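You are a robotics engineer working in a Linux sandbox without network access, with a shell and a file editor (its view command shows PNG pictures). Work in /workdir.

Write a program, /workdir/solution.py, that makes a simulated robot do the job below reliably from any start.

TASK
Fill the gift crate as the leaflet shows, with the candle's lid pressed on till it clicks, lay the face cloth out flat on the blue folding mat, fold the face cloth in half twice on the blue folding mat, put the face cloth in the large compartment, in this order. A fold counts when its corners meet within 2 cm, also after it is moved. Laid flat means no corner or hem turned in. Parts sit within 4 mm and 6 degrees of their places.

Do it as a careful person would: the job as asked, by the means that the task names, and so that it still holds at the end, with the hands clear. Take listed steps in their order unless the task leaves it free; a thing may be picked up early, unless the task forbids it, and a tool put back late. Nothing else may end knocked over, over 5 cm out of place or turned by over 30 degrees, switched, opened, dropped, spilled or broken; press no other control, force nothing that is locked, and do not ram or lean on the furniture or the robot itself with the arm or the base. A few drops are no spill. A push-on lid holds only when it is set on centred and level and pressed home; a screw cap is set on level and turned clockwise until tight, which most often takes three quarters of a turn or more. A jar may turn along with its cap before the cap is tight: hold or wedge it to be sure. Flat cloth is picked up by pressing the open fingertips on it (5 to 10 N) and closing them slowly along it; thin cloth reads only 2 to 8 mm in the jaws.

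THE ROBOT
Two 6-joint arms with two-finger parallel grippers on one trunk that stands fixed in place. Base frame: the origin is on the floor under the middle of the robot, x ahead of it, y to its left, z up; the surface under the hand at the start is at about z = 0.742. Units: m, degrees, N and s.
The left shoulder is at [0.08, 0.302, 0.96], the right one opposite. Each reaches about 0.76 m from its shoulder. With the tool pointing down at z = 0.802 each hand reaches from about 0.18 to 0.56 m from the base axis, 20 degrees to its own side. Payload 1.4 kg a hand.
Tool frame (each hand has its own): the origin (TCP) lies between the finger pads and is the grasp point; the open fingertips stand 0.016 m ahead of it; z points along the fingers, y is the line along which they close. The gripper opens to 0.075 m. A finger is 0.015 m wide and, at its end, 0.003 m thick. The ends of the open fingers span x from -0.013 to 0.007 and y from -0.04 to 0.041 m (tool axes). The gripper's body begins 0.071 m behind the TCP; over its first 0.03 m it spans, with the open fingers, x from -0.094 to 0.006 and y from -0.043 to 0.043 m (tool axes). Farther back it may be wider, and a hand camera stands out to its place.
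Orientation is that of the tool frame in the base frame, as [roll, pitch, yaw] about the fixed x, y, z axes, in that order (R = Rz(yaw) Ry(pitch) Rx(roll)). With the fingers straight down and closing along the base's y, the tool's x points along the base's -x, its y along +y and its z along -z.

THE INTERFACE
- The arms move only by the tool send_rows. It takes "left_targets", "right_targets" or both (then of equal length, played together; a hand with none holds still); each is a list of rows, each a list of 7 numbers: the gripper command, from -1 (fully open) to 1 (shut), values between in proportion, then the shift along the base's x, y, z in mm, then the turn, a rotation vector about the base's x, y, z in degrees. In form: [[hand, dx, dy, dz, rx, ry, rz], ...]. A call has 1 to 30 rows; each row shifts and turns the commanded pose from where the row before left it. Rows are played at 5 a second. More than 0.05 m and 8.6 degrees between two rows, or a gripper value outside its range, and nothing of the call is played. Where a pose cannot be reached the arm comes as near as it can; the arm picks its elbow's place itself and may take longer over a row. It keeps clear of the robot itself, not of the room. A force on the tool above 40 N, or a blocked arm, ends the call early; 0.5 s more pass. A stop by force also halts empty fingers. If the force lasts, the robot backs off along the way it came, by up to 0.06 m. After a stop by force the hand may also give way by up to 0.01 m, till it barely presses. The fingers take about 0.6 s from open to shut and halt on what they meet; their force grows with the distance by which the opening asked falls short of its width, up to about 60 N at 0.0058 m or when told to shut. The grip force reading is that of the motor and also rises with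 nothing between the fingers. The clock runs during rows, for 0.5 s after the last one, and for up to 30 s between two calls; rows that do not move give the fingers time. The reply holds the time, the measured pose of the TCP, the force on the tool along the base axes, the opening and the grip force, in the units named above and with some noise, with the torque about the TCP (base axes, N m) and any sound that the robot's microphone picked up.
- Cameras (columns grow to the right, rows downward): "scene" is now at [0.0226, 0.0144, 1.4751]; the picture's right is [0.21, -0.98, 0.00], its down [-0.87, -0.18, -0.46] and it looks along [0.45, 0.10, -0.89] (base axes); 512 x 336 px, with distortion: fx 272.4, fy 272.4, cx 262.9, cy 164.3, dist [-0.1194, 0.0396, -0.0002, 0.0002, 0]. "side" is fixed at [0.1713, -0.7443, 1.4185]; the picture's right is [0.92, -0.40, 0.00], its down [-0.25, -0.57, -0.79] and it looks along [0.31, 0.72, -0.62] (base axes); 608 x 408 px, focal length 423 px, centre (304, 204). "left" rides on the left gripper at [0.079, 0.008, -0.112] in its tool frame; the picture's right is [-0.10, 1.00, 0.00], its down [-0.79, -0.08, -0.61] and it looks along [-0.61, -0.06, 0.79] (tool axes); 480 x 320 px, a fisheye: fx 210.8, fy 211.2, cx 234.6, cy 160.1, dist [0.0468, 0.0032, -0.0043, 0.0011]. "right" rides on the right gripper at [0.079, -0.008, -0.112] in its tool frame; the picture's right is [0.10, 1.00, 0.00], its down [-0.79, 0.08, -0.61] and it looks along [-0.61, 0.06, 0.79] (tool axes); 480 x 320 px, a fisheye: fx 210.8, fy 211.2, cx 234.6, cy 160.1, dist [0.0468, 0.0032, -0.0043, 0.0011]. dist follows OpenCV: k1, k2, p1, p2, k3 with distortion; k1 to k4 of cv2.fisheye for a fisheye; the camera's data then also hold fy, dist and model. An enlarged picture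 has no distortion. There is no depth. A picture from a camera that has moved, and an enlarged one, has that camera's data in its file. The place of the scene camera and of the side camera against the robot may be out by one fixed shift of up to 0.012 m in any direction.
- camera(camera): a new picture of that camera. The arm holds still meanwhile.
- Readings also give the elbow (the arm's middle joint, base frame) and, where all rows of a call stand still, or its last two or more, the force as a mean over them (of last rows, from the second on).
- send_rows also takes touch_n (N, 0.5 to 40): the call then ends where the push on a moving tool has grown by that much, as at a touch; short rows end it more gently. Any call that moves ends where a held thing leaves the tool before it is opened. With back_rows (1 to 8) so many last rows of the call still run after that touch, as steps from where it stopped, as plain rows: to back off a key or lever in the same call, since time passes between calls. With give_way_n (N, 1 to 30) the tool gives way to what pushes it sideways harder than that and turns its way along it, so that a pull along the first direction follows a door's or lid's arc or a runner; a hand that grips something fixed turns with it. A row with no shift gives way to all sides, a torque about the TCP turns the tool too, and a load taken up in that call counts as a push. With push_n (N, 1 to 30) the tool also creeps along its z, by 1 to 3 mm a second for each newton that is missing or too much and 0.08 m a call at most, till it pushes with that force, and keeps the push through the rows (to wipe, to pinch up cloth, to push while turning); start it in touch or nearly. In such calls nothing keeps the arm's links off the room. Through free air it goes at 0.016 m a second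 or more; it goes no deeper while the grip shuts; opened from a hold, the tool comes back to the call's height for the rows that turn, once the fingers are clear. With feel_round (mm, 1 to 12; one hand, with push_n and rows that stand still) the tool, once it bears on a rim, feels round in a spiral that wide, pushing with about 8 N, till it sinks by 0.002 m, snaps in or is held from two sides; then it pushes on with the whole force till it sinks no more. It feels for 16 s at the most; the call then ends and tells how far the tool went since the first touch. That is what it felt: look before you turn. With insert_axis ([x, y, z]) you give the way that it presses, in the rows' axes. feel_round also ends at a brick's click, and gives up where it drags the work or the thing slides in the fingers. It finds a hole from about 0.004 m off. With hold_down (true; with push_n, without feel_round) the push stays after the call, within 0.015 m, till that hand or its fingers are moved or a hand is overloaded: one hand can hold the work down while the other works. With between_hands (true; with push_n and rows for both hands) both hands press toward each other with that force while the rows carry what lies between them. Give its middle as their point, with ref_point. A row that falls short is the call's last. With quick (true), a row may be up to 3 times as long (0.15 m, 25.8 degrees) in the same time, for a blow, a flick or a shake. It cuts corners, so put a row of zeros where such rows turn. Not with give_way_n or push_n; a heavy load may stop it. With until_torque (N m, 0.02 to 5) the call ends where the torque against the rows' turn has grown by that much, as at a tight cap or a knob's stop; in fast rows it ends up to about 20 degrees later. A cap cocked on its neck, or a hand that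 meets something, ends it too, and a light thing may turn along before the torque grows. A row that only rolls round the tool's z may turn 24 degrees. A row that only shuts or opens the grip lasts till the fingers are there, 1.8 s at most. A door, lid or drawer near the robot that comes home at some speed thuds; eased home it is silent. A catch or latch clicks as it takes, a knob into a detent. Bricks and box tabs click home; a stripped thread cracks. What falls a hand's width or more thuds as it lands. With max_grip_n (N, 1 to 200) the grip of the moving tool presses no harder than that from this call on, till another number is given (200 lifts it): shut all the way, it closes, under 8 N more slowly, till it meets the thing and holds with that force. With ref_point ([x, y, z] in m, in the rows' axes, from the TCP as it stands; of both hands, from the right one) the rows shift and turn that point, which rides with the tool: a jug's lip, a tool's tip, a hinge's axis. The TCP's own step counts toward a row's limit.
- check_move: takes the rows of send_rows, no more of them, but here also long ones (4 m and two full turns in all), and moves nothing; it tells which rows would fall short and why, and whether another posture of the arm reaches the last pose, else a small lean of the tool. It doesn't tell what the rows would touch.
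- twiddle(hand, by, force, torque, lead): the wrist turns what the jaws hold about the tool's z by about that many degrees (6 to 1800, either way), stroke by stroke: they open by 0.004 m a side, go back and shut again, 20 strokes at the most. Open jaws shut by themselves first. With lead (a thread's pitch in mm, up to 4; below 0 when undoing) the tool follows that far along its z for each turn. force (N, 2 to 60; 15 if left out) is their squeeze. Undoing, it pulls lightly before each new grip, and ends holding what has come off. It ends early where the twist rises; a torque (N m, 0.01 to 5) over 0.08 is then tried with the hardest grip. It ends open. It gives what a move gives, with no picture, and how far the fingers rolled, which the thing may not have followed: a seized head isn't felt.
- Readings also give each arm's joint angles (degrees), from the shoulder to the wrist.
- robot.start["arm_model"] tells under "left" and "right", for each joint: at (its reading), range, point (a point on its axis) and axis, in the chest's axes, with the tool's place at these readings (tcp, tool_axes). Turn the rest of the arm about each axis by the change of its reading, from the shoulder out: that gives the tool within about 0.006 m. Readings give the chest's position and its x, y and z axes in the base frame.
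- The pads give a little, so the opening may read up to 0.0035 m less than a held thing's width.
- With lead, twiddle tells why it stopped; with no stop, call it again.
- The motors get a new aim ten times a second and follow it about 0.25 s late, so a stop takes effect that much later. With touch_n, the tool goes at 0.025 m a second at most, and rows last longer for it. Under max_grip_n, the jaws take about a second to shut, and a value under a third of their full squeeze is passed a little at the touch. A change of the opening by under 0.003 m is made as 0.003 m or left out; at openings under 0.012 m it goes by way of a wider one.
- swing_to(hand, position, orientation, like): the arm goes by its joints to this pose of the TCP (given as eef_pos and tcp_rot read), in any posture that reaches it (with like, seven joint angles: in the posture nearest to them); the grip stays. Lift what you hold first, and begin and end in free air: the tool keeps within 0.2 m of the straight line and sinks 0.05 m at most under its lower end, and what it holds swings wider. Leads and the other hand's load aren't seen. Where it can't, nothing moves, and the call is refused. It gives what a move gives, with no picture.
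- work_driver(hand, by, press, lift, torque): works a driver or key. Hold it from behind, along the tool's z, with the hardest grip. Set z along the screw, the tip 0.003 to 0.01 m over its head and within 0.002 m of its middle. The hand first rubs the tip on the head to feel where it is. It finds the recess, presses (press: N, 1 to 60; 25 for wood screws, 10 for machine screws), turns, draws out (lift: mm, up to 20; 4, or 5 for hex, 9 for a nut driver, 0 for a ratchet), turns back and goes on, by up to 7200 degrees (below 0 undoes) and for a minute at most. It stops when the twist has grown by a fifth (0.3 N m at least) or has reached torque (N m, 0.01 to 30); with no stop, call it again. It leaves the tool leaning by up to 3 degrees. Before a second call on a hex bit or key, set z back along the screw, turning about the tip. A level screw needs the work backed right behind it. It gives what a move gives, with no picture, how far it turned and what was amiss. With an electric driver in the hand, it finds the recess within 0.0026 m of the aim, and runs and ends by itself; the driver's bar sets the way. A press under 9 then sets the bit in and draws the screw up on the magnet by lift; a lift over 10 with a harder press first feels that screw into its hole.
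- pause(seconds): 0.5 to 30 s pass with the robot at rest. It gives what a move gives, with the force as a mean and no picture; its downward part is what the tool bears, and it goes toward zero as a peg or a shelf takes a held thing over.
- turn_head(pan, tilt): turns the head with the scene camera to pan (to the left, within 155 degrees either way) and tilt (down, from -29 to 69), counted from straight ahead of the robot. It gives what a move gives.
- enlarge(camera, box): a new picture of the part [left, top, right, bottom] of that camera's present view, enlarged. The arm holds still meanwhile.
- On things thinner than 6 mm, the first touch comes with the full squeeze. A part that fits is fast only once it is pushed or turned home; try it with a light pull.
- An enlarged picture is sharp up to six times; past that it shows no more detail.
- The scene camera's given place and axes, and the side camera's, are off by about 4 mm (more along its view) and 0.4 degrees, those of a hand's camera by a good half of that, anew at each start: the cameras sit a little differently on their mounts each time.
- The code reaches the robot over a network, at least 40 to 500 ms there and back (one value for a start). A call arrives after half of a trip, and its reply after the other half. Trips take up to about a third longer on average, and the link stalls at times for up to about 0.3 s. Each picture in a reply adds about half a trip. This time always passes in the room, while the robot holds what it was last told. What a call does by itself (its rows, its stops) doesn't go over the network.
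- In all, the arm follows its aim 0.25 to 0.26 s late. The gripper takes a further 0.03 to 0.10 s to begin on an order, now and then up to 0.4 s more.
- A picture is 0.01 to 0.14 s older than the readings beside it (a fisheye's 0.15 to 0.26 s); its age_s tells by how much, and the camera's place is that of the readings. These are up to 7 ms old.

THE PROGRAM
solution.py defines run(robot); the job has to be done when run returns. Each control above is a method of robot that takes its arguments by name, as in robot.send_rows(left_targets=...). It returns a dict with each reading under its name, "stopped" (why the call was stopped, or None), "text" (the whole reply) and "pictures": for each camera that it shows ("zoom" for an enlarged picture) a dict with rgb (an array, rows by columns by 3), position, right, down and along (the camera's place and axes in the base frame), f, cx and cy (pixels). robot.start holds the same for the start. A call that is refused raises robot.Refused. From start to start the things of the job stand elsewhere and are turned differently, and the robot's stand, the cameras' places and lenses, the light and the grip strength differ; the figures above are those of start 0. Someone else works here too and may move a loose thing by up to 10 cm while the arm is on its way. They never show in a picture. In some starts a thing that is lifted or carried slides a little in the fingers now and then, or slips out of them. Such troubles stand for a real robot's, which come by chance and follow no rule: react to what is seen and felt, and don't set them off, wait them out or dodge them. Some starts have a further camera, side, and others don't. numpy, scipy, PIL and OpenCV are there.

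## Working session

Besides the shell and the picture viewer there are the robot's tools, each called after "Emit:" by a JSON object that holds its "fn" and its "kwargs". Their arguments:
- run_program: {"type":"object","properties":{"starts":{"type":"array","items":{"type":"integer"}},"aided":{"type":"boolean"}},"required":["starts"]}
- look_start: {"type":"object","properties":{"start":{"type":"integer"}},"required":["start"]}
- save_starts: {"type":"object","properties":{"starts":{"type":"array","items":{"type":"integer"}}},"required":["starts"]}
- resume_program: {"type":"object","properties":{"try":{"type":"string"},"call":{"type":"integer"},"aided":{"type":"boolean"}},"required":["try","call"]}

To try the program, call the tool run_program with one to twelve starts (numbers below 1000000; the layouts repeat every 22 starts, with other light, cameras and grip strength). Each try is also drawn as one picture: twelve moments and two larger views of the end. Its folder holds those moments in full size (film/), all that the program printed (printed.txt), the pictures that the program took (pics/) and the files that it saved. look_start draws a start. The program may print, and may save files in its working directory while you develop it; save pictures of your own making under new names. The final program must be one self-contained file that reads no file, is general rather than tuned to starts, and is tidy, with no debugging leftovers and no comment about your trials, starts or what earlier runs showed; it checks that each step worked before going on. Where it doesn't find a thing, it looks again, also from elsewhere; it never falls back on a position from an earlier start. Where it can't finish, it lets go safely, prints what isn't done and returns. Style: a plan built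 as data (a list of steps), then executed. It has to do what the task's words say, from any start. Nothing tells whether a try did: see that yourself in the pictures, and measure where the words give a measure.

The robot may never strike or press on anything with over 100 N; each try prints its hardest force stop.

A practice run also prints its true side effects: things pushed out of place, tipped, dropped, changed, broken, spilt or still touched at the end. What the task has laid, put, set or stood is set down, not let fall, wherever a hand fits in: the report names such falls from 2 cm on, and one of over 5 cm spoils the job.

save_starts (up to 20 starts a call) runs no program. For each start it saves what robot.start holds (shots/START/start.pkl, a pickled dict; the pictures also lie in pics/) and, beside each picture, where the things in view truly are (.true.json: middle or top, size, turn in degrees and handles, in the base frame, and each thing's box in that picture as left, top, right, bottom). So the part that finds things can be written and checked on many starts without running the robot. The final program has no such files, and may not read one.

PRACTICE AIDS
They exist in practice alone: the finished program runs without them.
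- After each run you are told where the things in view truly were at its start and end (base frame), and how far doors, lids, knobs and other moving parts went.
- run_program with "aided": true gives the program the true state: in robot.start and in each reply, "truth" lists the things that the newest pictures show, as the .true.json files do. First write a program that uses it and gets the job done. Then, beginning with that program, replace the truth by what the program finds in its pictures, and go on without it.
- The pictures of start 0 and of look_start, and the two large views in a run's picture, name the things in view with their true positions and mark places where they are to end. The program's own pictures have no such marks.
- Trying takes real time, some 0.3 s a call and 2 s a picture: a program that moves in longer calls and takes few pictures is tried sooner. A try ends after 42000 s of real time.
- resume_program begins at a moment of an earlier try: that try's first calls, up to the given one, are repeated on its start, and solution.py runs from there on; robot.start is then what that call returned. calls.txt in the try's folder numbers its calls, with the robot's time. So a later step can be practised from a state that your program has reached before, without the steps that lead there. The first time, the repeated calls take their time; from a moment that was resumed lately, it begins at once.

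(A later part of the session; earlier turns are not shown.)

```bash
cd /workdir; cat src/e_plan.py
```

```text
# ---------------------------------------------------------------- planning

TIP = np.array([0.003, 0.0, 0.0145])
TRUNK_X, TRUNK_Z = 0.168, 0.9

# sections of a finger in the tool's axes, in millimetres: z, front x, back x, thickness
FINGER = ((14.5, 6, -3, 2.5), (9, 7, -8.5, 4), (4, 7, -13, 5), (-3, 7, -20, 6), (-11, 7, -27, 8),
          (-20, 9, -36, 11), (-30, 11, -46, 17), (-40, 14, -60, 24), (-55, 18, -88, 31))


def hand_balls(hand):
    """Balls that cover the shut hand: their centres, their radii, and how they move as the jaws open."""
    balls = [(x, side * thick / 2, z, thick / 2, side / 2) for z, front, back, thick in FINGER
             for x in np.linspace(back + thick / 2.5, front - thick / 2.5, 5) for side in (-1, 1)]
    balls += [(-44 + 40 * np.cos(angle), 38 * np.sin(angle), -81, 10, 0) for angle in np.arange(14) * np.pi / 7]
    balls += [(-44, 0, z, 34, 0) for z in (-105, -145, -185)] + [(x, 0, -126, 9, 0) for x in (10, 35, 60)]
    balls += [(84, y - 8 * SIDE[hand], -124, 15, 0) for y in (-7, 7)]
    balls = np.array(balls, float)
    centres = balls[:, :3] / 1000
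    return centres, balls[:, 3] / 1000 + 0.025 * np.maximum(norm(centres) - 0.03, 0), balls[:, 4:] * EY


HAND_BALLS = {hand: hand_balls(hand) for hand in HANDS}


def gaps_to(things, points, radii):
    """How far each ball is from the nearest of the things, up to 0.03."""
    radii = np.broadcast_to(radii, points.shape[:-1])
    gaps = np.full(radii.shape, 0.03)
    for thing in things:
        near = (np.abs(thing.pose.local(points) - thing.middle) - thing.half).max(-1) < radii + 0.03
        gaps[near] = np.minimum(gaps[near], thing.distance(points[near]) - radii[near])
    return gaps


def hand_clearance(arm, poses, widths, things):
    """For each tool pose, the least gap of the fingers to the things, and of the rest of the hand also to table and trunk."""
    centres, radii, opens = HAND_BALLS[arm.hand]
    points = poses(centres + np.reshape(widths, (-1, 1, 1)) * opens)
    gaps, ends = gaps_to(things, points, radii), centres[:, 2] > -0.025
    x, z = points[..., 0] - arm.errors[9], points[..., 2]
    room = np.minimum(z - MAT_Z, np.maximum(x - TRUNK_X, z - TRUNK_Z)) - radii
    return gaps[:, ends].min(1), np.minimum(gaps, room)[:, ~ends].min(1)


def awkwardness(arm, poses, widths, things, rise):
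    """A cost for each tool pose: infinite where the arm can't hold it and rise from it, or the hand has no room."""
    margin = np.minimum(arm.margin(poses), arm.margin(poses.raised(rise)))
    costs, fine = np.full(len(margin), np.inf), margin > 0.3
    if fine.any():
        poses = poses[fine]
        fingers, body = hand_clearance(arm, poses, np.broadcast_to(widths, fine.shape)[fine], things)
        twist = np.abs(arm.chain.inverse(poses)[0] - arm.chain.limits.mean(1))[:, 4:].sum(1)
        costs[fine] = np.where((fingers > -0.001) & (body > -0.002), 0, np.inf) + 0.25 * twist ** 2 + (
            np.exp(-margin[fine, None] / (4, 16)).sum(1) * 2 + 4 * np.exp(-fingers / 0.002) + 6 * np.exp(-body / 0.006))
    return costs


def fingertips_at(point, heading, tilt, roll=0.0):
    """The tool's pose with the fingertips at the point, set forward so that the pads bear right above it."""
    axes = attitude(heading, tilt, roll)
    return Pose(point + 0.00019 * np.clip(tilt - 21, -34, 34) * direction(heading) - axes @ TIP, axes)


@dataclass
class Hold:
    """The tool's pose and tilt in a part's frame, the width between the jaws, and how much wider they may open."""
    tool: Pose
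    tilt: float
    width: float
    spare: float
    cost: float


def hold_at(point, heading, tilt, width, spare, cost):
    """A hold from lengths in millimetres."""
    return Hold(fingertips_at(np.array(point) / 1000, heading, tilt), tilt, width / 1000, spare / 1000,
                cost + ((tilt - 15) / 40) ** 2)


# where round parts may be taken: height of the fingertips, width there, and a cost for a poor grip
GRIPS = {"shower gel": ((70.5, 18.6, 0.6), (46, 28, 0), (36, 28, 0.3)),
         "lotion": ((70.5, 18.6, 0.6), (46, 28, 0), (36, 28, 0.3)),
         "lip balm": ((58, 18, 0.6), (50, 18, 0), (36, 18, 0.3)),
         "bath salts": ((53, 34, 0.8), (47, 34, 0), (34, 34, 0.3)),
         "candle": ((38, 35.2, 3), (28, 38, 0.6), (24, 38, 0)),
         "lid": ((6.5, 39.2, 1.5), (4, 39.2, 0))}

# where shut fingertips take hold of a part to slide it over the table, how far it may be slid, and how far they bear down
HOOKS = {"crate": ([(-0.106, 0, 0.030), (-0.106, 0.075, 0.030)], 0.042, 0.0),
         "insert": ([(x / 1000, 0, 0.020) for x, radius in HOLES.values() if radius > 12], 0.12, 0.0),
         "lid": ([(x / 1000, 0, 0.013) for x in (8, 0, -8, -14)], 0.06, 0.012)}


def holds_of(part):
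    """The ways to hold the part, and the turns that leave it looking the same."""
    tilts = range(-10, 71, 5)
    if part.round:
        tilts = range(-175, 181, 5) if part.pose.lean > 45 else tilts
        holds = [hold_at((0, 0, z), 0, tilt, width, 16, cost) for z, width, cost in GRIPS[part.name] for tilt in tilts]
        return holds, range(0, 360, 10)
    if part.name == "divider":
        return [hold_at((x, 0, 34), 0, tilt, 6, 22, ((x + 35) / 15) ** 2)
                for x in range(-50, 41, 15) for tilt in range(-40, 51, 10)], (0, 180)
    webs, tilts = ((-56.4, 12, 1.5), (-8, 32, 0), (46.4, 11, 1)), np.r_[0:30:5, 30:56:2.5]
    return ([hold_at((x, 0, 16), heading, tilt, width, 14, cost)
             for x, width, cost in webs for heading in (-90, 90) for tilt in tilts[tilts <= 45]]
            + [hold_at((x, 0, 12), heading, tilt, 52, 18, (x / 70) ** 2)
               for x in range(-75, 76, 25) for heading in (0, 180) for tilt in tilts]), (0,)


@dataclass
class Carry:
    """One carry of a part: the arm, its hold, the tool's pose in the part's frame, and where the part goes."""
    arm: Arm
    hold: Hold
    grip: Pose
    place: Pose
    final: bool


class Planner:
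    """Rates the ways to take and place one part among the other things. After failed tries it favours other holds."""

    def __init__(self, part, arms, things, failures=0):
        self.part, self.arms, self.things = part, arms, things
        holds, turns = holds_of(part)
        centres, radii, _ = HAND_BALLS["right"]
        self.holds = [hold for hold in holds if (part.distance(part.pose(hold.tool(centres))) > radii)[centres[:, 2] < -0.07].all()]
        self.grips = (stack([level((0, 0, 0), turn) for turn in turns] * len(self.holds))
                      @ stack([hold.tool for hold in self.holds for _ in turns]))
        self.tilts = np.array([hold.tilt for hold in self.holds])
        self.widths, self.spares, self.costs = np.repeat(
            [(hold.width, hold.spare, hold.cost / 2) for hold in self.holds], len(turns), 0).T
        self.costs += np.clip(failures - 1, 0, 3) * (np.random.default_rng(failures).random(len(self.costs)) < 0.93)

    def rate(self, hand, pose, entries=None):
        """For each hold, the least cost and the grip that has it, with the part at the pose.

        A pose in a seat comes with the two poses from which the part enters it, with one or the other end first.
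        """
        even = np.abs((pose @ self.grips).R[:, 2, 1]) < 0.12
        arm, grips, widths, costs = self.arms[hand], self.grips[even], self.widths[even], np.where(even, self.costs, np.inf)
        if entries is None:
            costs[even] += awkwardness(arm, pose @ grips, widths + self.spares[even], self.things, 0.02)
        else:
            tools = entries[np.int_(grips.R[:, 0, 0] <= 0)] @ grips
            costs[even] += (awkwardness(arm, pose @ grips, widths + 0.004, self.things, 0)
                            + awkwardness(arm, tools, widths, self.things, 0.012) + np.clip(14 - arm.margin(tools), 0, 9) / 2)
        costs = costs.reshape(len(self.holds), -1)
        return costs.min(1), self.grips[np.arange(len(costs)) * costs.shape[1] + costs.argmin(1)]

    def cost_to_take(self, pose):
        return min(self.rate(hand, pose)[0].min() for hand in HANDS)

    def carry(self, goal, entries, tilts, stages):
        """The first carry on the cheapest way to the goal, or None.

        The part may be retaken at the stages; its last hold should be tilted within the given span.
        """
        poses = [self.part.pose] + stages
        rated = [{hand: self.rate(hand, pose) for hand in HANDS} for pose in poses]
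        seat = self.rate("right", goal, entries)
        seat[0][:] += 2 * np.abs(self.tilts - np.clip(self.tilts, *tilts))
        best = [(np.inf, None)] * len(poses)
        for i in list(range(len(poses))) * 2 + [0]:
            ends = [(hand, poses[j], rated[j][hand], best[j][0] + 2)
                    for j in range(1, len(poses)) for hand in HANDS if j != i]
            for hand, pose, (costs, grips), onward in [("right", goal, seat, 0.0)] + ends:
                totals = rated[i][hand][0] + costs + onward
                k = totals.argmin()
                if totals[k] < best[i][0]:
                    grip = rated[i][hand][1][k]
                    place = pose @ grips[k] @ grip.inv()
                    best[i] = totals[k], Carry(self.arms[hand], self.holds[k], grip, place, pose is goal)
        return best[0][1]


def trail(part, hook, shift):
    """The poses that the part slides through when its hook is drawn by the shift. Wedged in a hole, it turns little."""
    pose, inertia = part.pose, (part.half[0] ** 2 + part.half[1] ** 2) * (1.5 if part.holes else 0.25)
    for _ in range(12):
        lever = at_height(pose(hook) - pose.p, 0) * (not part.round)
        turn = np.cross(lever, shift / 12) / (inertia + lever @ lever)
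        pose = Pose(pose.p + shift / 12 + lever - rotation(turn) @ lever, rotation(turn) @ pose.R)
        yield pose


def plan_slide(part, arms, things, cost_at, gain):
    """The arm, first tool pose, shift and end of a slide that lowers cost_at by at least the gain, or None."""
    hooks, farthest, down = HOOKS.get(part.name, ([], 0, 0))
    arm = min(arms.values(), key=lambda arm: norm(part.pose.p - arm.chain.base))
    room = min(0.006, gaps_to(things, part.pose(part.hull), 0).min() - 0.001)
    best, least = None, cost_at(part.pose) - gain
    for hook in hooks if least > 2 else []:
        out = bearing(part.pose(hook) - arm.chain.base)
        tools = stack([fingertips_at(part.pose(hook), out, tilt, roll)
                       for tilt in np.arange(0, 76, 2.5) for roll in (-110, -90, -65, -45, 0, 45, 65, 90, 110)])
        first = awkwardness(arm, tools, 0, things, 0.03)
        tools, first = tools[first < np.inf], first[first < np.inf]
        ways = [way for way in map(direction, range(90, 271, 18))
                if part.name != "crate" or way @ unit(at_height(part.pose(hook) - part.pose.p, 0)) > 0.92]
        for way in ways if len(first) else []:
            for step, pose in enumerate(trail(part, hook, farthest * way), 1):
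                if gaps_to(things, pose(part.hull), 0).min() < room:
                    break
                if step % 3 == 0:
                    shift = way * farthest * step / 12
                    costs = first + sum(awkwardness(arm, tools.shifted(shift * s - down / 2 * UP), 0, things, 0) for s in (0.5, 1))
                    total = costs.min() / 6 + step / 12 + cost_at(pose)
                    if total < least:
                        best, least = (arm, tools[costs.argmin()], shift, pose), total
        if best and part.round:
            break
    return best


def plan_drag(part, arms, things, spot):
    """The arm, the width of its jaws, the tool's pose and the shift that take the part by its middle nearer to the spot, or None."""
    middle, hull = part.pose(part.middle), part.pose(part.hull)
    room = min(0.006, gaps_to(things, hull, 0).min() - 0.001)
    shifts = [length * direction(angle) for length in (0.04, 0.08, 0.12) for angle in range(0, 360, 30)]
    shifts = [shift for shift in shifts if norm(middle + shift - spot) < norm(middle - spot)
              and gaps_to(things, hull + np.linspace(0 * shift, shift, 9)[:, None], 0).min() > room]
    best, least = None, np.inf
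    for arm, width in product(arms.values(), np.linspace(2 * part.half[0] + 0.012, FULL_OPENING, 3)):
        axes = np.array([attitude(bearing(middle - arm.chain.base) + turn, tilt, roll)
                         for turn in (-30, 0, 30) for tilt in range(0, 66, 5) for roll in range(-120, 121, 15)])
        tips = middle + 0.004 * axes[:, :, 2]
        tools = Pose(tips - axes @ TIP, axes)[tips[:, 2] - np.abs(axes[:, 2, 1]) * width / 2 > MAT_Z]
        skew = np.abs(tools.R[:, :, 1] @ part.pose.R[:, 2])
        first = awkwardness(arm, tools, width, things + [part], 0.03) + 8 * skew * np.sqrt(1 - skew ** 2 + 1e-9)
        tools, first = tools[np.argsort(first)[:12]], np.sort(first)[:12]
        for shift in shifts if (first < np.inf).any() else []:
            costs = first + 30 * norm(middle + shift - spot)
            costs += sum(awkwardness(arm, tools.shifted(shift * s), width, things, 0.03) for s in (0.5, 1)) / 4
            if costs.min() < least:
                best, least = (arm, width, tools[costs.argmin()], shift), costs.min()
    return best


@dataclass
class Station:
    """A point of a stroke with cloth.

    It gives the place of the fingertips (the lower one's height), the bearing from the inner to the outer finger,
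    how far the tips lean that way, by how many degrees these two may give, the width of the jaws,
    and the hand's best tilt about the line between the fingers, with its leeway.
    """
    point: np.ndarray
    facing: float
    lean: float = 0.0
    give: tuple = (30, 30)
    width: float = 0.004
    tilt: tuple = (20, 35)


def plan_stroke(arm, stations, things):
    """The cost and the tool's poses of the way that keeps closest to the stations; the cost is infinite if there is none."""
    def turns(axis, angles):
        return np.array([about(axis, angle) for angle in angles])

    def clear(a, b):
        centres, radii, _ = HAND_BALLS[arm.hand]
        body, way = centres[:, 2] < -0.07, stack([a.toward(b, share) for share in np.linspace(0, 1, 9)])
        return gaps_to(things, way(centres[body]), radii[body]).min() > 0.007

    def follow(heading):
        total, poses, before = 0.0, [], None
        for station in stations:
            spans = [np.linspace(-give, give, 7 if give else 1) for give in station.give] + [np.arange(-20, 60, 7.5)]
            axes = (turns(UP, station.facing + spans[0])[:, None, None] @ turns(-EY, station.lean + spans[1])[:, None]
                    @ np.array([attitude(heading, tilt) for tilt in spans[2]])).reshape(-1, 3, 3)
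            choices = np.stack(np.meshgrid(*spans, indexing="ij"), -1).reshape(-1, 3)
            tools = Pose(station.point - axes @ TIP + np.abs(axes[:, 2, 1:2]) * station.width / 2 * UP, axes)
            costs = awkwardness(arm, tools, station.width, things, -0.006)
            costs += norm((choices - (0, 0, station.tilt[0])) / (25, 25, station.tilt[1])) ** 2
            costs += 0 if before is None else norm((choices - before) / 25) ** 2
            best = next((i for i in np.argsort(costs)[:40] if clear(poses[-1] if poses else tools[i].raised(0.07), tools[i])), None)
            if best is None or costs[best] == np.inf:
                return np.inf, poses
            total, before = total + costs[best], choices[best]
            poses.append(tools[best])
        return total / len(stations), poses

    return min(map(follow, (-90, 90)), key=lambda way: way[0])


def plan_way(arm, target, things):
    """Tool poses, a row apart, of the lowest way to the target that keeps the hand and its load clear."""
    def between(a, b, stride):
        q_a, q_b = arm.joints_for(a)[0], arm.joints_for(b)[0]
        middle = arm.pose_at((q_a + q_b) / 2)
        length = max(max(norm(end.p - middle.p), end.angle_to(middle) / 175) for end in (a, b))
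        return [arm.pose_at(q) for q in np.linspace(q_a, q_b, int(2 * length / stride + 1.95))]

    start, width = arm.aim, max(arm.opening, 0.06 * (arm.load is None))
    for lift in np.arange(0, 0.2, 0.015):
        a, b = (end.at_height(max(end.p[2], min(start.p[2], target.p[2]) + lift)) for end in (start, target))
        poses = stack(between(a, b, 0.015))
        gap = np.min(hand_clearance(arm, poses, width, things))
        if arm.load:
            points = poses(arm.held(arm.load.hull))
            gap = min(gap, gaps_to(things, points, 0.004).min(), points[..., 2].min() - MAT_Z)
        if gap > 0.014 and poses.p[:, 2].min() > MAT_Z + 0.025:
            break
    return [pose for ends in ((start, a), (a, b), (b, target)) for pose in between(*ends, 0.04)[1:]]
```

```bash
cd /workdir; cat src/g_crate.py
```

```text
# ---------------------------------------------------------------- filling the crate

@dataclass
class Fit:
    """Where a part belongs in its host's frame, how deep its seat is, how the hand may be tilted, the way in,
    and the force in newtons that presses it home.

    Each point of the way says how far the part's low edge is ahead of the side of the mouth and how deep in it,
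    in millimetres, and the part's slant and yaw in degrees. The low edge dips in short of that side and is pushed
    against it, which the soft wrist allows; then the part is brought level.
    """
    host: str
    place: Pose
    depth: float
    tilts: tuple
    way: tuple
    force: float = 8


FITS = {
    "divider": Fit("crate", level((0.066, 0, CRATE_FLOOR), 90), 0.040, (-20, 30),
                   ((-2, 6, 5, 0), (6, 7, 5, 0), (6, 9, 1.5, 0), (6, 10, -1, 0),
                    (6, 11, -1.5, 1.2), (6, 12, -2, -1.2), (3, 15, -1, 0))),
    "insert": Fit("crate", level((0.1022, 0, CRATE_FLOOR), -90), 0.040, (0, 45),
                  ((-4, 6, 5, 0), (4, 7, 5, 0), (4, 9, 1.5, 0), (3, 13, -1, 0))),
    "lid": Fit("candle", Pose((0, 0, 0.0365)), 0.0075, (15, 35), ((-3, 3.5, -12, 0), (1, 4.5, -12, 0), (2, 4.5, -4, 0), (1, 5.5, 0, 0)), 28),
    **{name: Fit("insert", Pose((x / 1000, 0, 0.012)), 0.014, (30, 40),
                 ((-0.15 * radius, 3.5, 18, 0), (2, 5.5, 18, 0), (3, 5.5, 18, 0), (3, 8, 0, 0)), 28 if name == "candle" else 8)
       for name, (x, radius) in HOLES.items()}}

GRIP_FORCE = 40
CRATE_LEEWAY = 0.043


class Packer:
    """Puts the parts in their places. The right hand seats them; what it can't take as it lies goes by way of the mat."""

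    def __init__(self, bench):
        self.bench, self.rig, self.parts = bench, bench.rig, bench.parts
        self.presses = self.slides = self.failures = 0
        self.crate_spot = self.carry = None

    def pack(self, name):
        part, trouble = self.parts[name], None
        self.crate_spot = self.crate_spot or self.parts["crate"].pose
        self.rig.snapped, self.presses, self.slides, self.failures = False, 0, 0, 0
        for _ in range(20):
            try:
                if trouble:
                    self.free_hands()
                    self.bench.find(self.parts["crate"])
                    self.bench.find(part, self.goal(part), mistrust=0.04 * min(self.failures - 1, 4))
                trouble = None
                if not self.is_home(part):
                    self.advance(part)
                if self.is_home(part):
                    part.seated_in = self.parts[FITS[name].host]
                    if part.round:
                        part.pose = self.goal(part).at_height(part.pose.p[2])
                    return
            except Failed as failure:
                trouble, self.failures = failure, self.failures + 1
                print(f"{name}: {trouble}")
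        raise trouble or Failed(f"the {name} does not sit in its place")

    def goal(self, part):
        fit = FITS[part.name]
        return self.parts[fit.host].pose @ fit.place

    def entering(self, part, goal, onward, ahead, dip, slant, yaw=0):
        """The part's pose at a point of its way into the goal."""
        fit = FITS[part.name]
        turn = about(UP, yaw) @ about(np.cross(UP, onward), slant)
        edge = onward * part.half[0] * np.sign(fit.way[0][2])
        return Pose(goal.p + (fit.depth - dip / 1000) * UP + ahead / 1000 * onward + edge - turn @ edge, turn @ goal.R)

    def entries(self, part, goal):
        """The part's poses right over the goal, ready to enter it with one or the other end first."""
        ways = [self.parts["crate"].pose.R[:, 0]] * 2 if part.round else [goal.R[:, 0], -goal.R[:, 0]]
        return stack([self.entering(part, goal, onward, 0, -10, FITS[part.name].way[0][2]) for onward in ways])

    def is_home(self, part):
        off, top = self.goal(part).inv() @ part.pose, 2 * part.middle
        if part.name == "lid":
            return self.rig.snapped and norm(off.p) < 0.009
        turn = 0 if part.round else abs(wrap(off.yaw, 180 if part.name == "divider" else 360))
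        return norm(off(top) - top) < 0.0045 and abs(off.p[2]) < 0.0035 and max(off.lean, turn) < 4

    def stages(self, part):
        """Poses on a free spot of the mat that both hands reach well."""
        mat, things = self.bench.mat, self.bench.things(part)
        spots = mat([(x, y, 0) for x in np.arange(-0.11, 0.1, 0.02) for y in np.arange(-0.1, 0.1, 0.02)])
        room = np.min([thing.distance(spots + 0.01 * UP) for thing in things], 0)
        spot = spots[np.argmin(norm(spots[:, :2] - (0.37, 0)) - 3 * np.minimum(room, 0.11))]
        poses = [level(spot, yaw) for yaw in ([0] if part.round else range(0, 360, 60))]
        if part.round and part.pose.lean > 45:
            poses += [part.resting(spot, pose.R) for pose in resting_poses(part, True)[::4]]
        return poses

    def advance(self, part):
        """Takes the part one stretch toward its place, or first slides what is out of reach nearer."""
        bench, fit, crate = self.bench, FITS[part.name], self.parts["crate"]
        off = self.goal(part).inv() @ part.pose
        # the candle sits so tight that pulling it out again would take the insert along
        if part.round and norm(off.p[:2]) < 0.005 and off.p[2] < 0.7 * fit.depth and (self.presses < 2 or part.name == "candle"):
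            self.press(part)
            return
        planner = Planner(part, bench.arms, bench.things(part), self.failures)
        if self.slide(crate, partial(self.cost_with_crate_at, part)) or self.slide(part, planner.cost_to_take):
            return
        goal = self.goal(part)
        carry = self.carry = planner.carry(goal, self.entries(part, goal), fit.tilts, self.stages(part))
        if carry is None:
            self.drag(part)
            return
        self.pick(part, carry)
        self.presses = self.failures = 0
        if carry.final:
            self.seat(carry.arm, self.parts[fit.host].pose.inv() @ carry.place)
        else:
            self.set_down(carry.arm, carry.place)

    def cost_with_crate_at(self, part, pose):
        """How hard it is to seat the part with the crate at this pose. At full stretch a hand presses outward as well as down."""
        crate, arm = self.parts["crate"], self.bench.arms["right"]
        moved, candle = pose.p - self.crate_spot.p, pose @ FITS["insert"].place @ FITS["candle"].place
        if norm(moved) > CRATE_LEEWAY and pose is not crate.pose:
            return np.inf
        cost = pose.angle_to(crate.pose) / 3 + 200 * max(0, moved[1]) + 300 * max(0, norm((candle.p - arm.chain.base)[:2]) - 0.535)
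        if part.name == "divider":
            goal = pose @ FITS[part.name].place
            cost += Planner(part, self.bench.arms, []).rate("right", goal, self.entries(part, goal))[0].min()
        return cost

    def approach(self, arm, part, grip, width):
        """Brings the hand over the grip and finds the part anew with the hand's own camera."""
        tool = part.pose @ grip
        centres, radii, _ = HAND_BALLS[arm.hand]
        rise = part.pose(part.hull)[:, 2].max() + 0.015 - (tool(centres)[:, 2] - radii).min()
        self.bench.hover(arm, tool.raised(max(rise, 0.03)), width)
        view = self.rig.look(arm.hand, part.pose(part.hull) if part.round else None, 0.02)
        leeway = doubt(4, 4 if part.round else 2, 0.3, 2 * part.shows_yaw(part.pose))
        if not self.bench.accept(part, track(view, part, part.pose, leeway, self.bench.things())):
            raise Failed(f"the {part.name} is no longer where it was")
        tool = part.pose @ grip
        self.rig.guide(arm, [tool.raised(max(rise - 0.01, 0.02)), tool], ease=3)
        if norm(arm.pose.p - tool.p) > 0.007:
            raise Failed(f"the hand did not get to the {part.name}")

    def slide(self, part, cost_at):
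        """Draws the part over the table with shut fingertips, if that brings it into easier reach."""
        mat = Part("mat", "mat", [box(*1000 * MAT_HALF, (-5, 0))], pose=self.bench.mat)
        plan = plan_slide(part, self.bench.arms, self.bench.things(part) + [mat], cost_at, 3 * max(0.3, 1 + self.slides - self.failures))
        if plan is None:
            return False
        self.slides += 1
        arm, tool, shift, end = plan
        self.approach(arm, part, part.pose.inv() @ tool, 0.0)
        tool, way, steps = arm.aim, unit(shift), np.arange(0.003, 0.03, 0.001)
        gaps = hand_clearance(arm, stack([tool.shifted((step - 0.003) * way) for step in steps]), 0, [part])[0]
        bearing_down = tool.raised(-HOOKS[part.name][2])
        drawn = bearing_down.shifted(shift + steps[np.argmax(gaps <= 0)] * way)
        self.rig.guide(arm, [bearing_down, drawn], 0.03 if part.round else 0.07, rows=2)
        short, eased = np.clip((drawn.p - arm.pose.p) @ way, 0, 0.015), drawn.shifted(-0.006 * way)
        self.rig.guide(arm, [drawn.shifted(short * way)] * 2 + [eased, eased.at_height(tool.p[2] + 0.035)], 0.07, rows=2)
        start = part.pose
        self.bench.settle(part, end)
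        self.bench.find(part, start)
        return True

    def drag(self, part):
        """Shuts the jaws on a fallen part, even askew, and drags it toward the free spot of the mat."""
        plan = part.round and plan_drag(part, self.bench.arms, self.bench.things(part), self.stages(part)[0].p)
        if not plan:
            raise Failed(f"there is no way to take the {part.name} as it lies")
        arm, width, tool, shift = plan
        self.approach(arm, part, part.pose.inv() @ tool, width)
        self.rig.grip({arm.hand: 0.0}, max_grip_n=GRIP_FORCE)
        self.rig.guide(arm, [arm.aim.raised(0.003), arm.aim.shifted(shift + 0.003 * UP)], 0.07, ease=2)
        self.rig.grip({arm.hand: width})
        self.rig.guide(arm, arm.aim.raised(0.05))
        self.bench.settle(part, part.pose.shifted(shift))
        self.bench.find(part)

    def pick(self, part, carry):
        arm, hold = carry.arm, carry.hold
        self.approach(arm, part, carry.grip, hold.width + hold.spare)
        self.rig.grip({arm.hand: 0.0}, max_grip_n=GRIP_FORCE)
        if not max(hold.width - 0.008, 0.0015) < arm.opening < hold.width + 0.004:
            raise Failed(f"the jaws did not close on the {part.name}")
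        # the jaws centre the part and turn it square to themselves
        slack = (part.pose @ carry.grip).twist_to(arm.pose) * (1, 0, 1, 0, 1, 0)
        arm.load, arm.held = part, carry.grip.nudged(slack).inv()

    def measure_load(self, arm, view, leeway, slack=0.8):
        """Finds how the load truly lies in the jaws. It can slide along the pads and turn about their normal."""
        part, axes = arm.load, arm.pose.R
        if arm.opening < 0.0015:
            raise Failed(f"the {part.name} has slipped out of the jaws")
        guess = arm.pose @ arm.held
        swing = np.r_[np.cross(axes[:, 1], guess(part.middle) - arm.pose.p), axes[:, 1]] * np.radians(1)
        freedoms = np.array([np.r_[axes[:, 0], 0, 0, 0] / 1000, np.r_[axes[:, 2], 0, 0, 0] / 1000, swing])
        slack = doubt(slack, slack, 0.6 * slack, 0 if part.round else slack)
        near, far = (track(view, part, guess, freedoms.T @ np.diag(np.square(sizes)) @ freedoms + slack, self.bench.things())
                     for sizes in (np.multiply(leeway, (1, 1, 1.5)), np.minimum(np.multiply(leeway, (3, 3, 9)), 9)))
        sighting = far if far.quality > near.quality + 0.12 else near
        if sighting.quality > 0.4:
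            arm.held = arm.pose.inv() @ sighting.pose
        part.pose = arm.pose @ arm.held

    def sight(self, arm, place, leeway, host=None):
        """Measures the load in the jaws, and the host under it. Returns whether the host is where it was."""
        part, things, found = arm.load, self.bench.things(), True
        hull = (arm.pose @ arm.held)(part.hull)
        around = place.p + np.array([(x, y, 0.012) for x in (-0.025, 0.025) for y in (-0.045, 0.045)])
        view = self.rig.look(arm.hand, np.r_[hull, around] if part.round else None, 0.01)
        edge_on = part.name == "divider"
        self.measure_load(arm, view, 0 if edge_on else leeway)
        if host:
            uncertainty = doubt(1.5 * leeway, 0.75 * leeway, 0.2, 0 if host.round else leeway / 2)
            sighting = track(view, host, host.pose, uncertainty, things)
            if sighting.quality < SURE:
                farther = track(view, host, host.pose, uncertainty + doubt(5, 0, 2 * host.round, 0), things)
                sighting = farther if farther.quality > max(sighting.quality, LIKELY) + 0.12 else sighting
            found = sighting.quality > LIKELY
            if found:
                crate = self.parts["crate"]
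                self.bench.settle(crate, crate.pose.shifted(sighting.pose.p - host.pose.p))
                self.bench.settle(host, sighting.pose)
        if edge_on:
            view = self.rig.look("scene", np.r_[hull, place(part.hull)], 0.04)
            if host and found:
                view.pose = host.pose @ track(view, host, host.pose, doubt(2, 0, 0, 0.5), things).pose.inv() @ view.pose
            self.measure_load(arm, view, max(leeway, 1.5), slack=0.3 if host else 1.5)
        return found

    def set_down(self, arm, place):
        self.bench.hover(arm, place.raised(0.02) @ arm.held.inv())
        self.sight(arm, place, 1.5)
        self.rig.guide(arm, [place.raised(height) @ arm.held.inv() for height in (0.012, -0.0005)], 0.05, ease=2)
        self.let_go(arm)

    def let_go(self, arm):
        """Opens the jaws as far as there is room, and rises clear of what they held."""
        part, tool = arm.load, arm.pose
        part.pose, arm.load = tool @ arm.held, None
        widths = np.minimum(arm.opening + np.array([0.016, 0.012, 0.009, 0.006]), FULL_OPENING)
        things = self.bench.things() if part.holes else self.bench.things(part)
        room = hand_clearance(arm, stack([tool] * len(widths)), widths, things)[0]
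        self.rig.grip({arm.hand: widths[np.argmax(np.minimum(room, 0.001))]})
        self.rig.guide(arm, tool.raised(part.pose(part.hull)[:, 2].max() + 0.01 - tool(TIP)[2]))

    def free_hands(self):
        """After a mishap: sets down what is still held, and lifts both hands clear."""
        self.rig.call("pause", seconds=0.5)
        for arm in self.bench.arms.values():
            if arm.load and arm.opening < 0.0015:
                arm.load.pose, arm.load = None, None
            if not arm.load and arm.width == 0:
                self.rig.grip({arm.hand: min(arm.opening + 0.012, FULL_OPENING)})
            if arm.pose.p[2] < 0.88:
                self.rig.move({arm.hand: arm.aim.raised(0.88 - arm.pose.p[2])}, 0.12)
            self.rig.take_bearings(arm)
        for arm in self.bench.arms.values():
            if arm.load:
                spot = self.stages(arm.load)[0].p
                places = stack([arm.load.resting(spot, about(UP, yaw) @ self.carry.place.R) for yaw in range(0, 360, 10)])
                costs = awkwardness(arm, places @ arm.held.inv(), arm.opening + 0.016, self.bench.things(arm.load), 0.02)
                self.set_down(arm, places[costs.argmin()])

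    def seat(self, arm, place):
        """Lines the load up by eye over its place in the host's frame, and works it in from a slant."""
        part, fit, rig = arm.load, FITS[arm.load.name], self.rig
        host, rear = self.parts[fit.host], self.parts["crate"].pose.R[:, 0]
        onward = rear if part.round else (host.pose @ place).R[:, 0] * (1 if arm.held.R[0, 0] > 0 else -1)
        back, _, slant, _ = fit.way[0]

        def tool(*point):
            return self.entering(part, host.pose @ place, onward, *point) @ arm.held.inv()

        def sunk():
            self.sight(arm, host.pose @ place, 1 if part.round else 2, None if host.round else host)
            off = (host.pose @ place).inv() @ part.pose
            high = off.p[2] + (0 if part.round else np.abs(off.R[2, :2]) @ part.half[:2])
            return (fit.depth - high) * (norm(off.p[:2]) < 0.008)

        self.bench.hover(arm, tool(back, -18, slant))
        if not self.sight(arm, host.pose @ place, 2, host):
            raise Failed(f"the {host.name} is no longer where it was")
        for attempt in range(6):
            last = stack([tool(0, 1000 * fit.depth - 3, 0)])
            if arm.margin(last)[0] < 0.3 or np.min(hand_clearance(arm, last, arm.opening, self.bench.things(part))) < -0.0035:
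                raise Failed(f"the {part.name} has shifted too far in the jaws")
            aside = 0.0004 * attempt * direction(137 * attempt)
            for _ in range(3):
                rig.guide(arm, tool(back, -5, slant).shifted(aside), 0.06, ease=3)
                rig.come_to_rest(arm)
                self.sight(arm, host.pose @ place, 0.7, host)
                if norm((part.pose.p - tool(back, -5, slant)(arm.held.p) - aside)[:2]) < 0.0015:
                    break
            rig.guide(arm, [tool(*point).shifted(aside) for point in fit.way], 0.04, rows=2, rest=1)
            if sunk() > (0.002 if host.round else 0.003):
                bias = (0.0005 * onward + 0.0012 * rear) * (not host.round)
                rig.guide(arm, tool(0, 1000 * fit.depth + 1.5, 0).shifted(bias), 0.05, ease=2)
                if sunk() > max(fit.depth - 0.006, 0.003):
                    break
            rig.guide(arm, arm.aim.raised(tool(0, -10, 0).p[2] - arm.aim.p[2]), 0.08, ease=2)
            self.sight(arm, host.pose @ place, 2, host)
        else:
            raise Failed(f"the {part.name} did not go in")
        self.let_go(arm)
        if host.round:
            self.press(part)
        else:
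            self.inspect(part)

    def press(self, part):
        """Presses on the part's top with shut fingertips, toward its high side."""
        arm = self.bench.arms["right"]
        top = part.pose(2 * part.middle) - 0.07 * at_height(part.pose.R[:, 2], 0)
        out = bearing(top - arm.chain.base)
        axes = [attitude(out, tilt, roll) for tilt in range(10, 41, 5) for roll in range(-90, 91, 30)]
        tools = stack([Pose(top - R @ TIP, R) for R in axes])
        things = self.bench.things(part, self.parts["candle"])
        tool = tools[np.argmin(awkwardness(arm, tools.raised(-0.008), 0, things, 0.03) + 20 * tools.R[:, 2, 2])]
        self.approach(arm, part, part.pose.inv() @ tool, 0.0)
        tool = arm.aim
        self.rig.play({arm.hand: []}, 12, push_n=FITS[part.name].force + min(2 * self.presses, 2), insert_axis=[0, 0, -1])
        self.presses += 1
        self.rig.move({arm.hand: arm.aim.at_height(tool.p[2] + 0.05)}, 0.1)
        self.rig.take_bearings(arm)
        self.inspect(part)

    def review(self, part):
        """Finds how the part and all that it sits in truly lie; returns whether the part shows."""
        guesses, lean = [level(at_height(part.pose.p, TABLE_Z), part.pose.yaw)], 0
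        if part.name in FITS:
            self.review(self.parts[FITS[part.name].host])
            goal = self.goal(part)
            guesses, lean = ([guesses[0].at_height(goal.p[2])], 0) if part.seated_in else ([goal, part.pose], 1.5)
        if part.round and part.seated_in:
            return True
        return self.bench.accept(part, self.bench.close_look(part, guesses, doubt(2.5, lean, lean, 0 if part.round else 1)))

    def inspect(self, part):
        self.bench.travel({})
        if not self.review(part):
            raise Failed(f"the {part.name} is not seen in its place")

    def confirm(self):
        """Checks that all that was packed still shows in its place."""
        crate, things = self.parts["crate"], self.bench.things()
        self.bench.find(crate)
        view = self.rig.look("scene", crate.pose(crate.hull), 0.035)
        astray = [part.name for part in map(self.parts.get, FITS) if track(view, part, part.pose, doubt(1.5, 1.5, 1, 0), things).quality < 0.33]
        if astray:
            raise Failed("out of place: " + ", ".join(astray))
```

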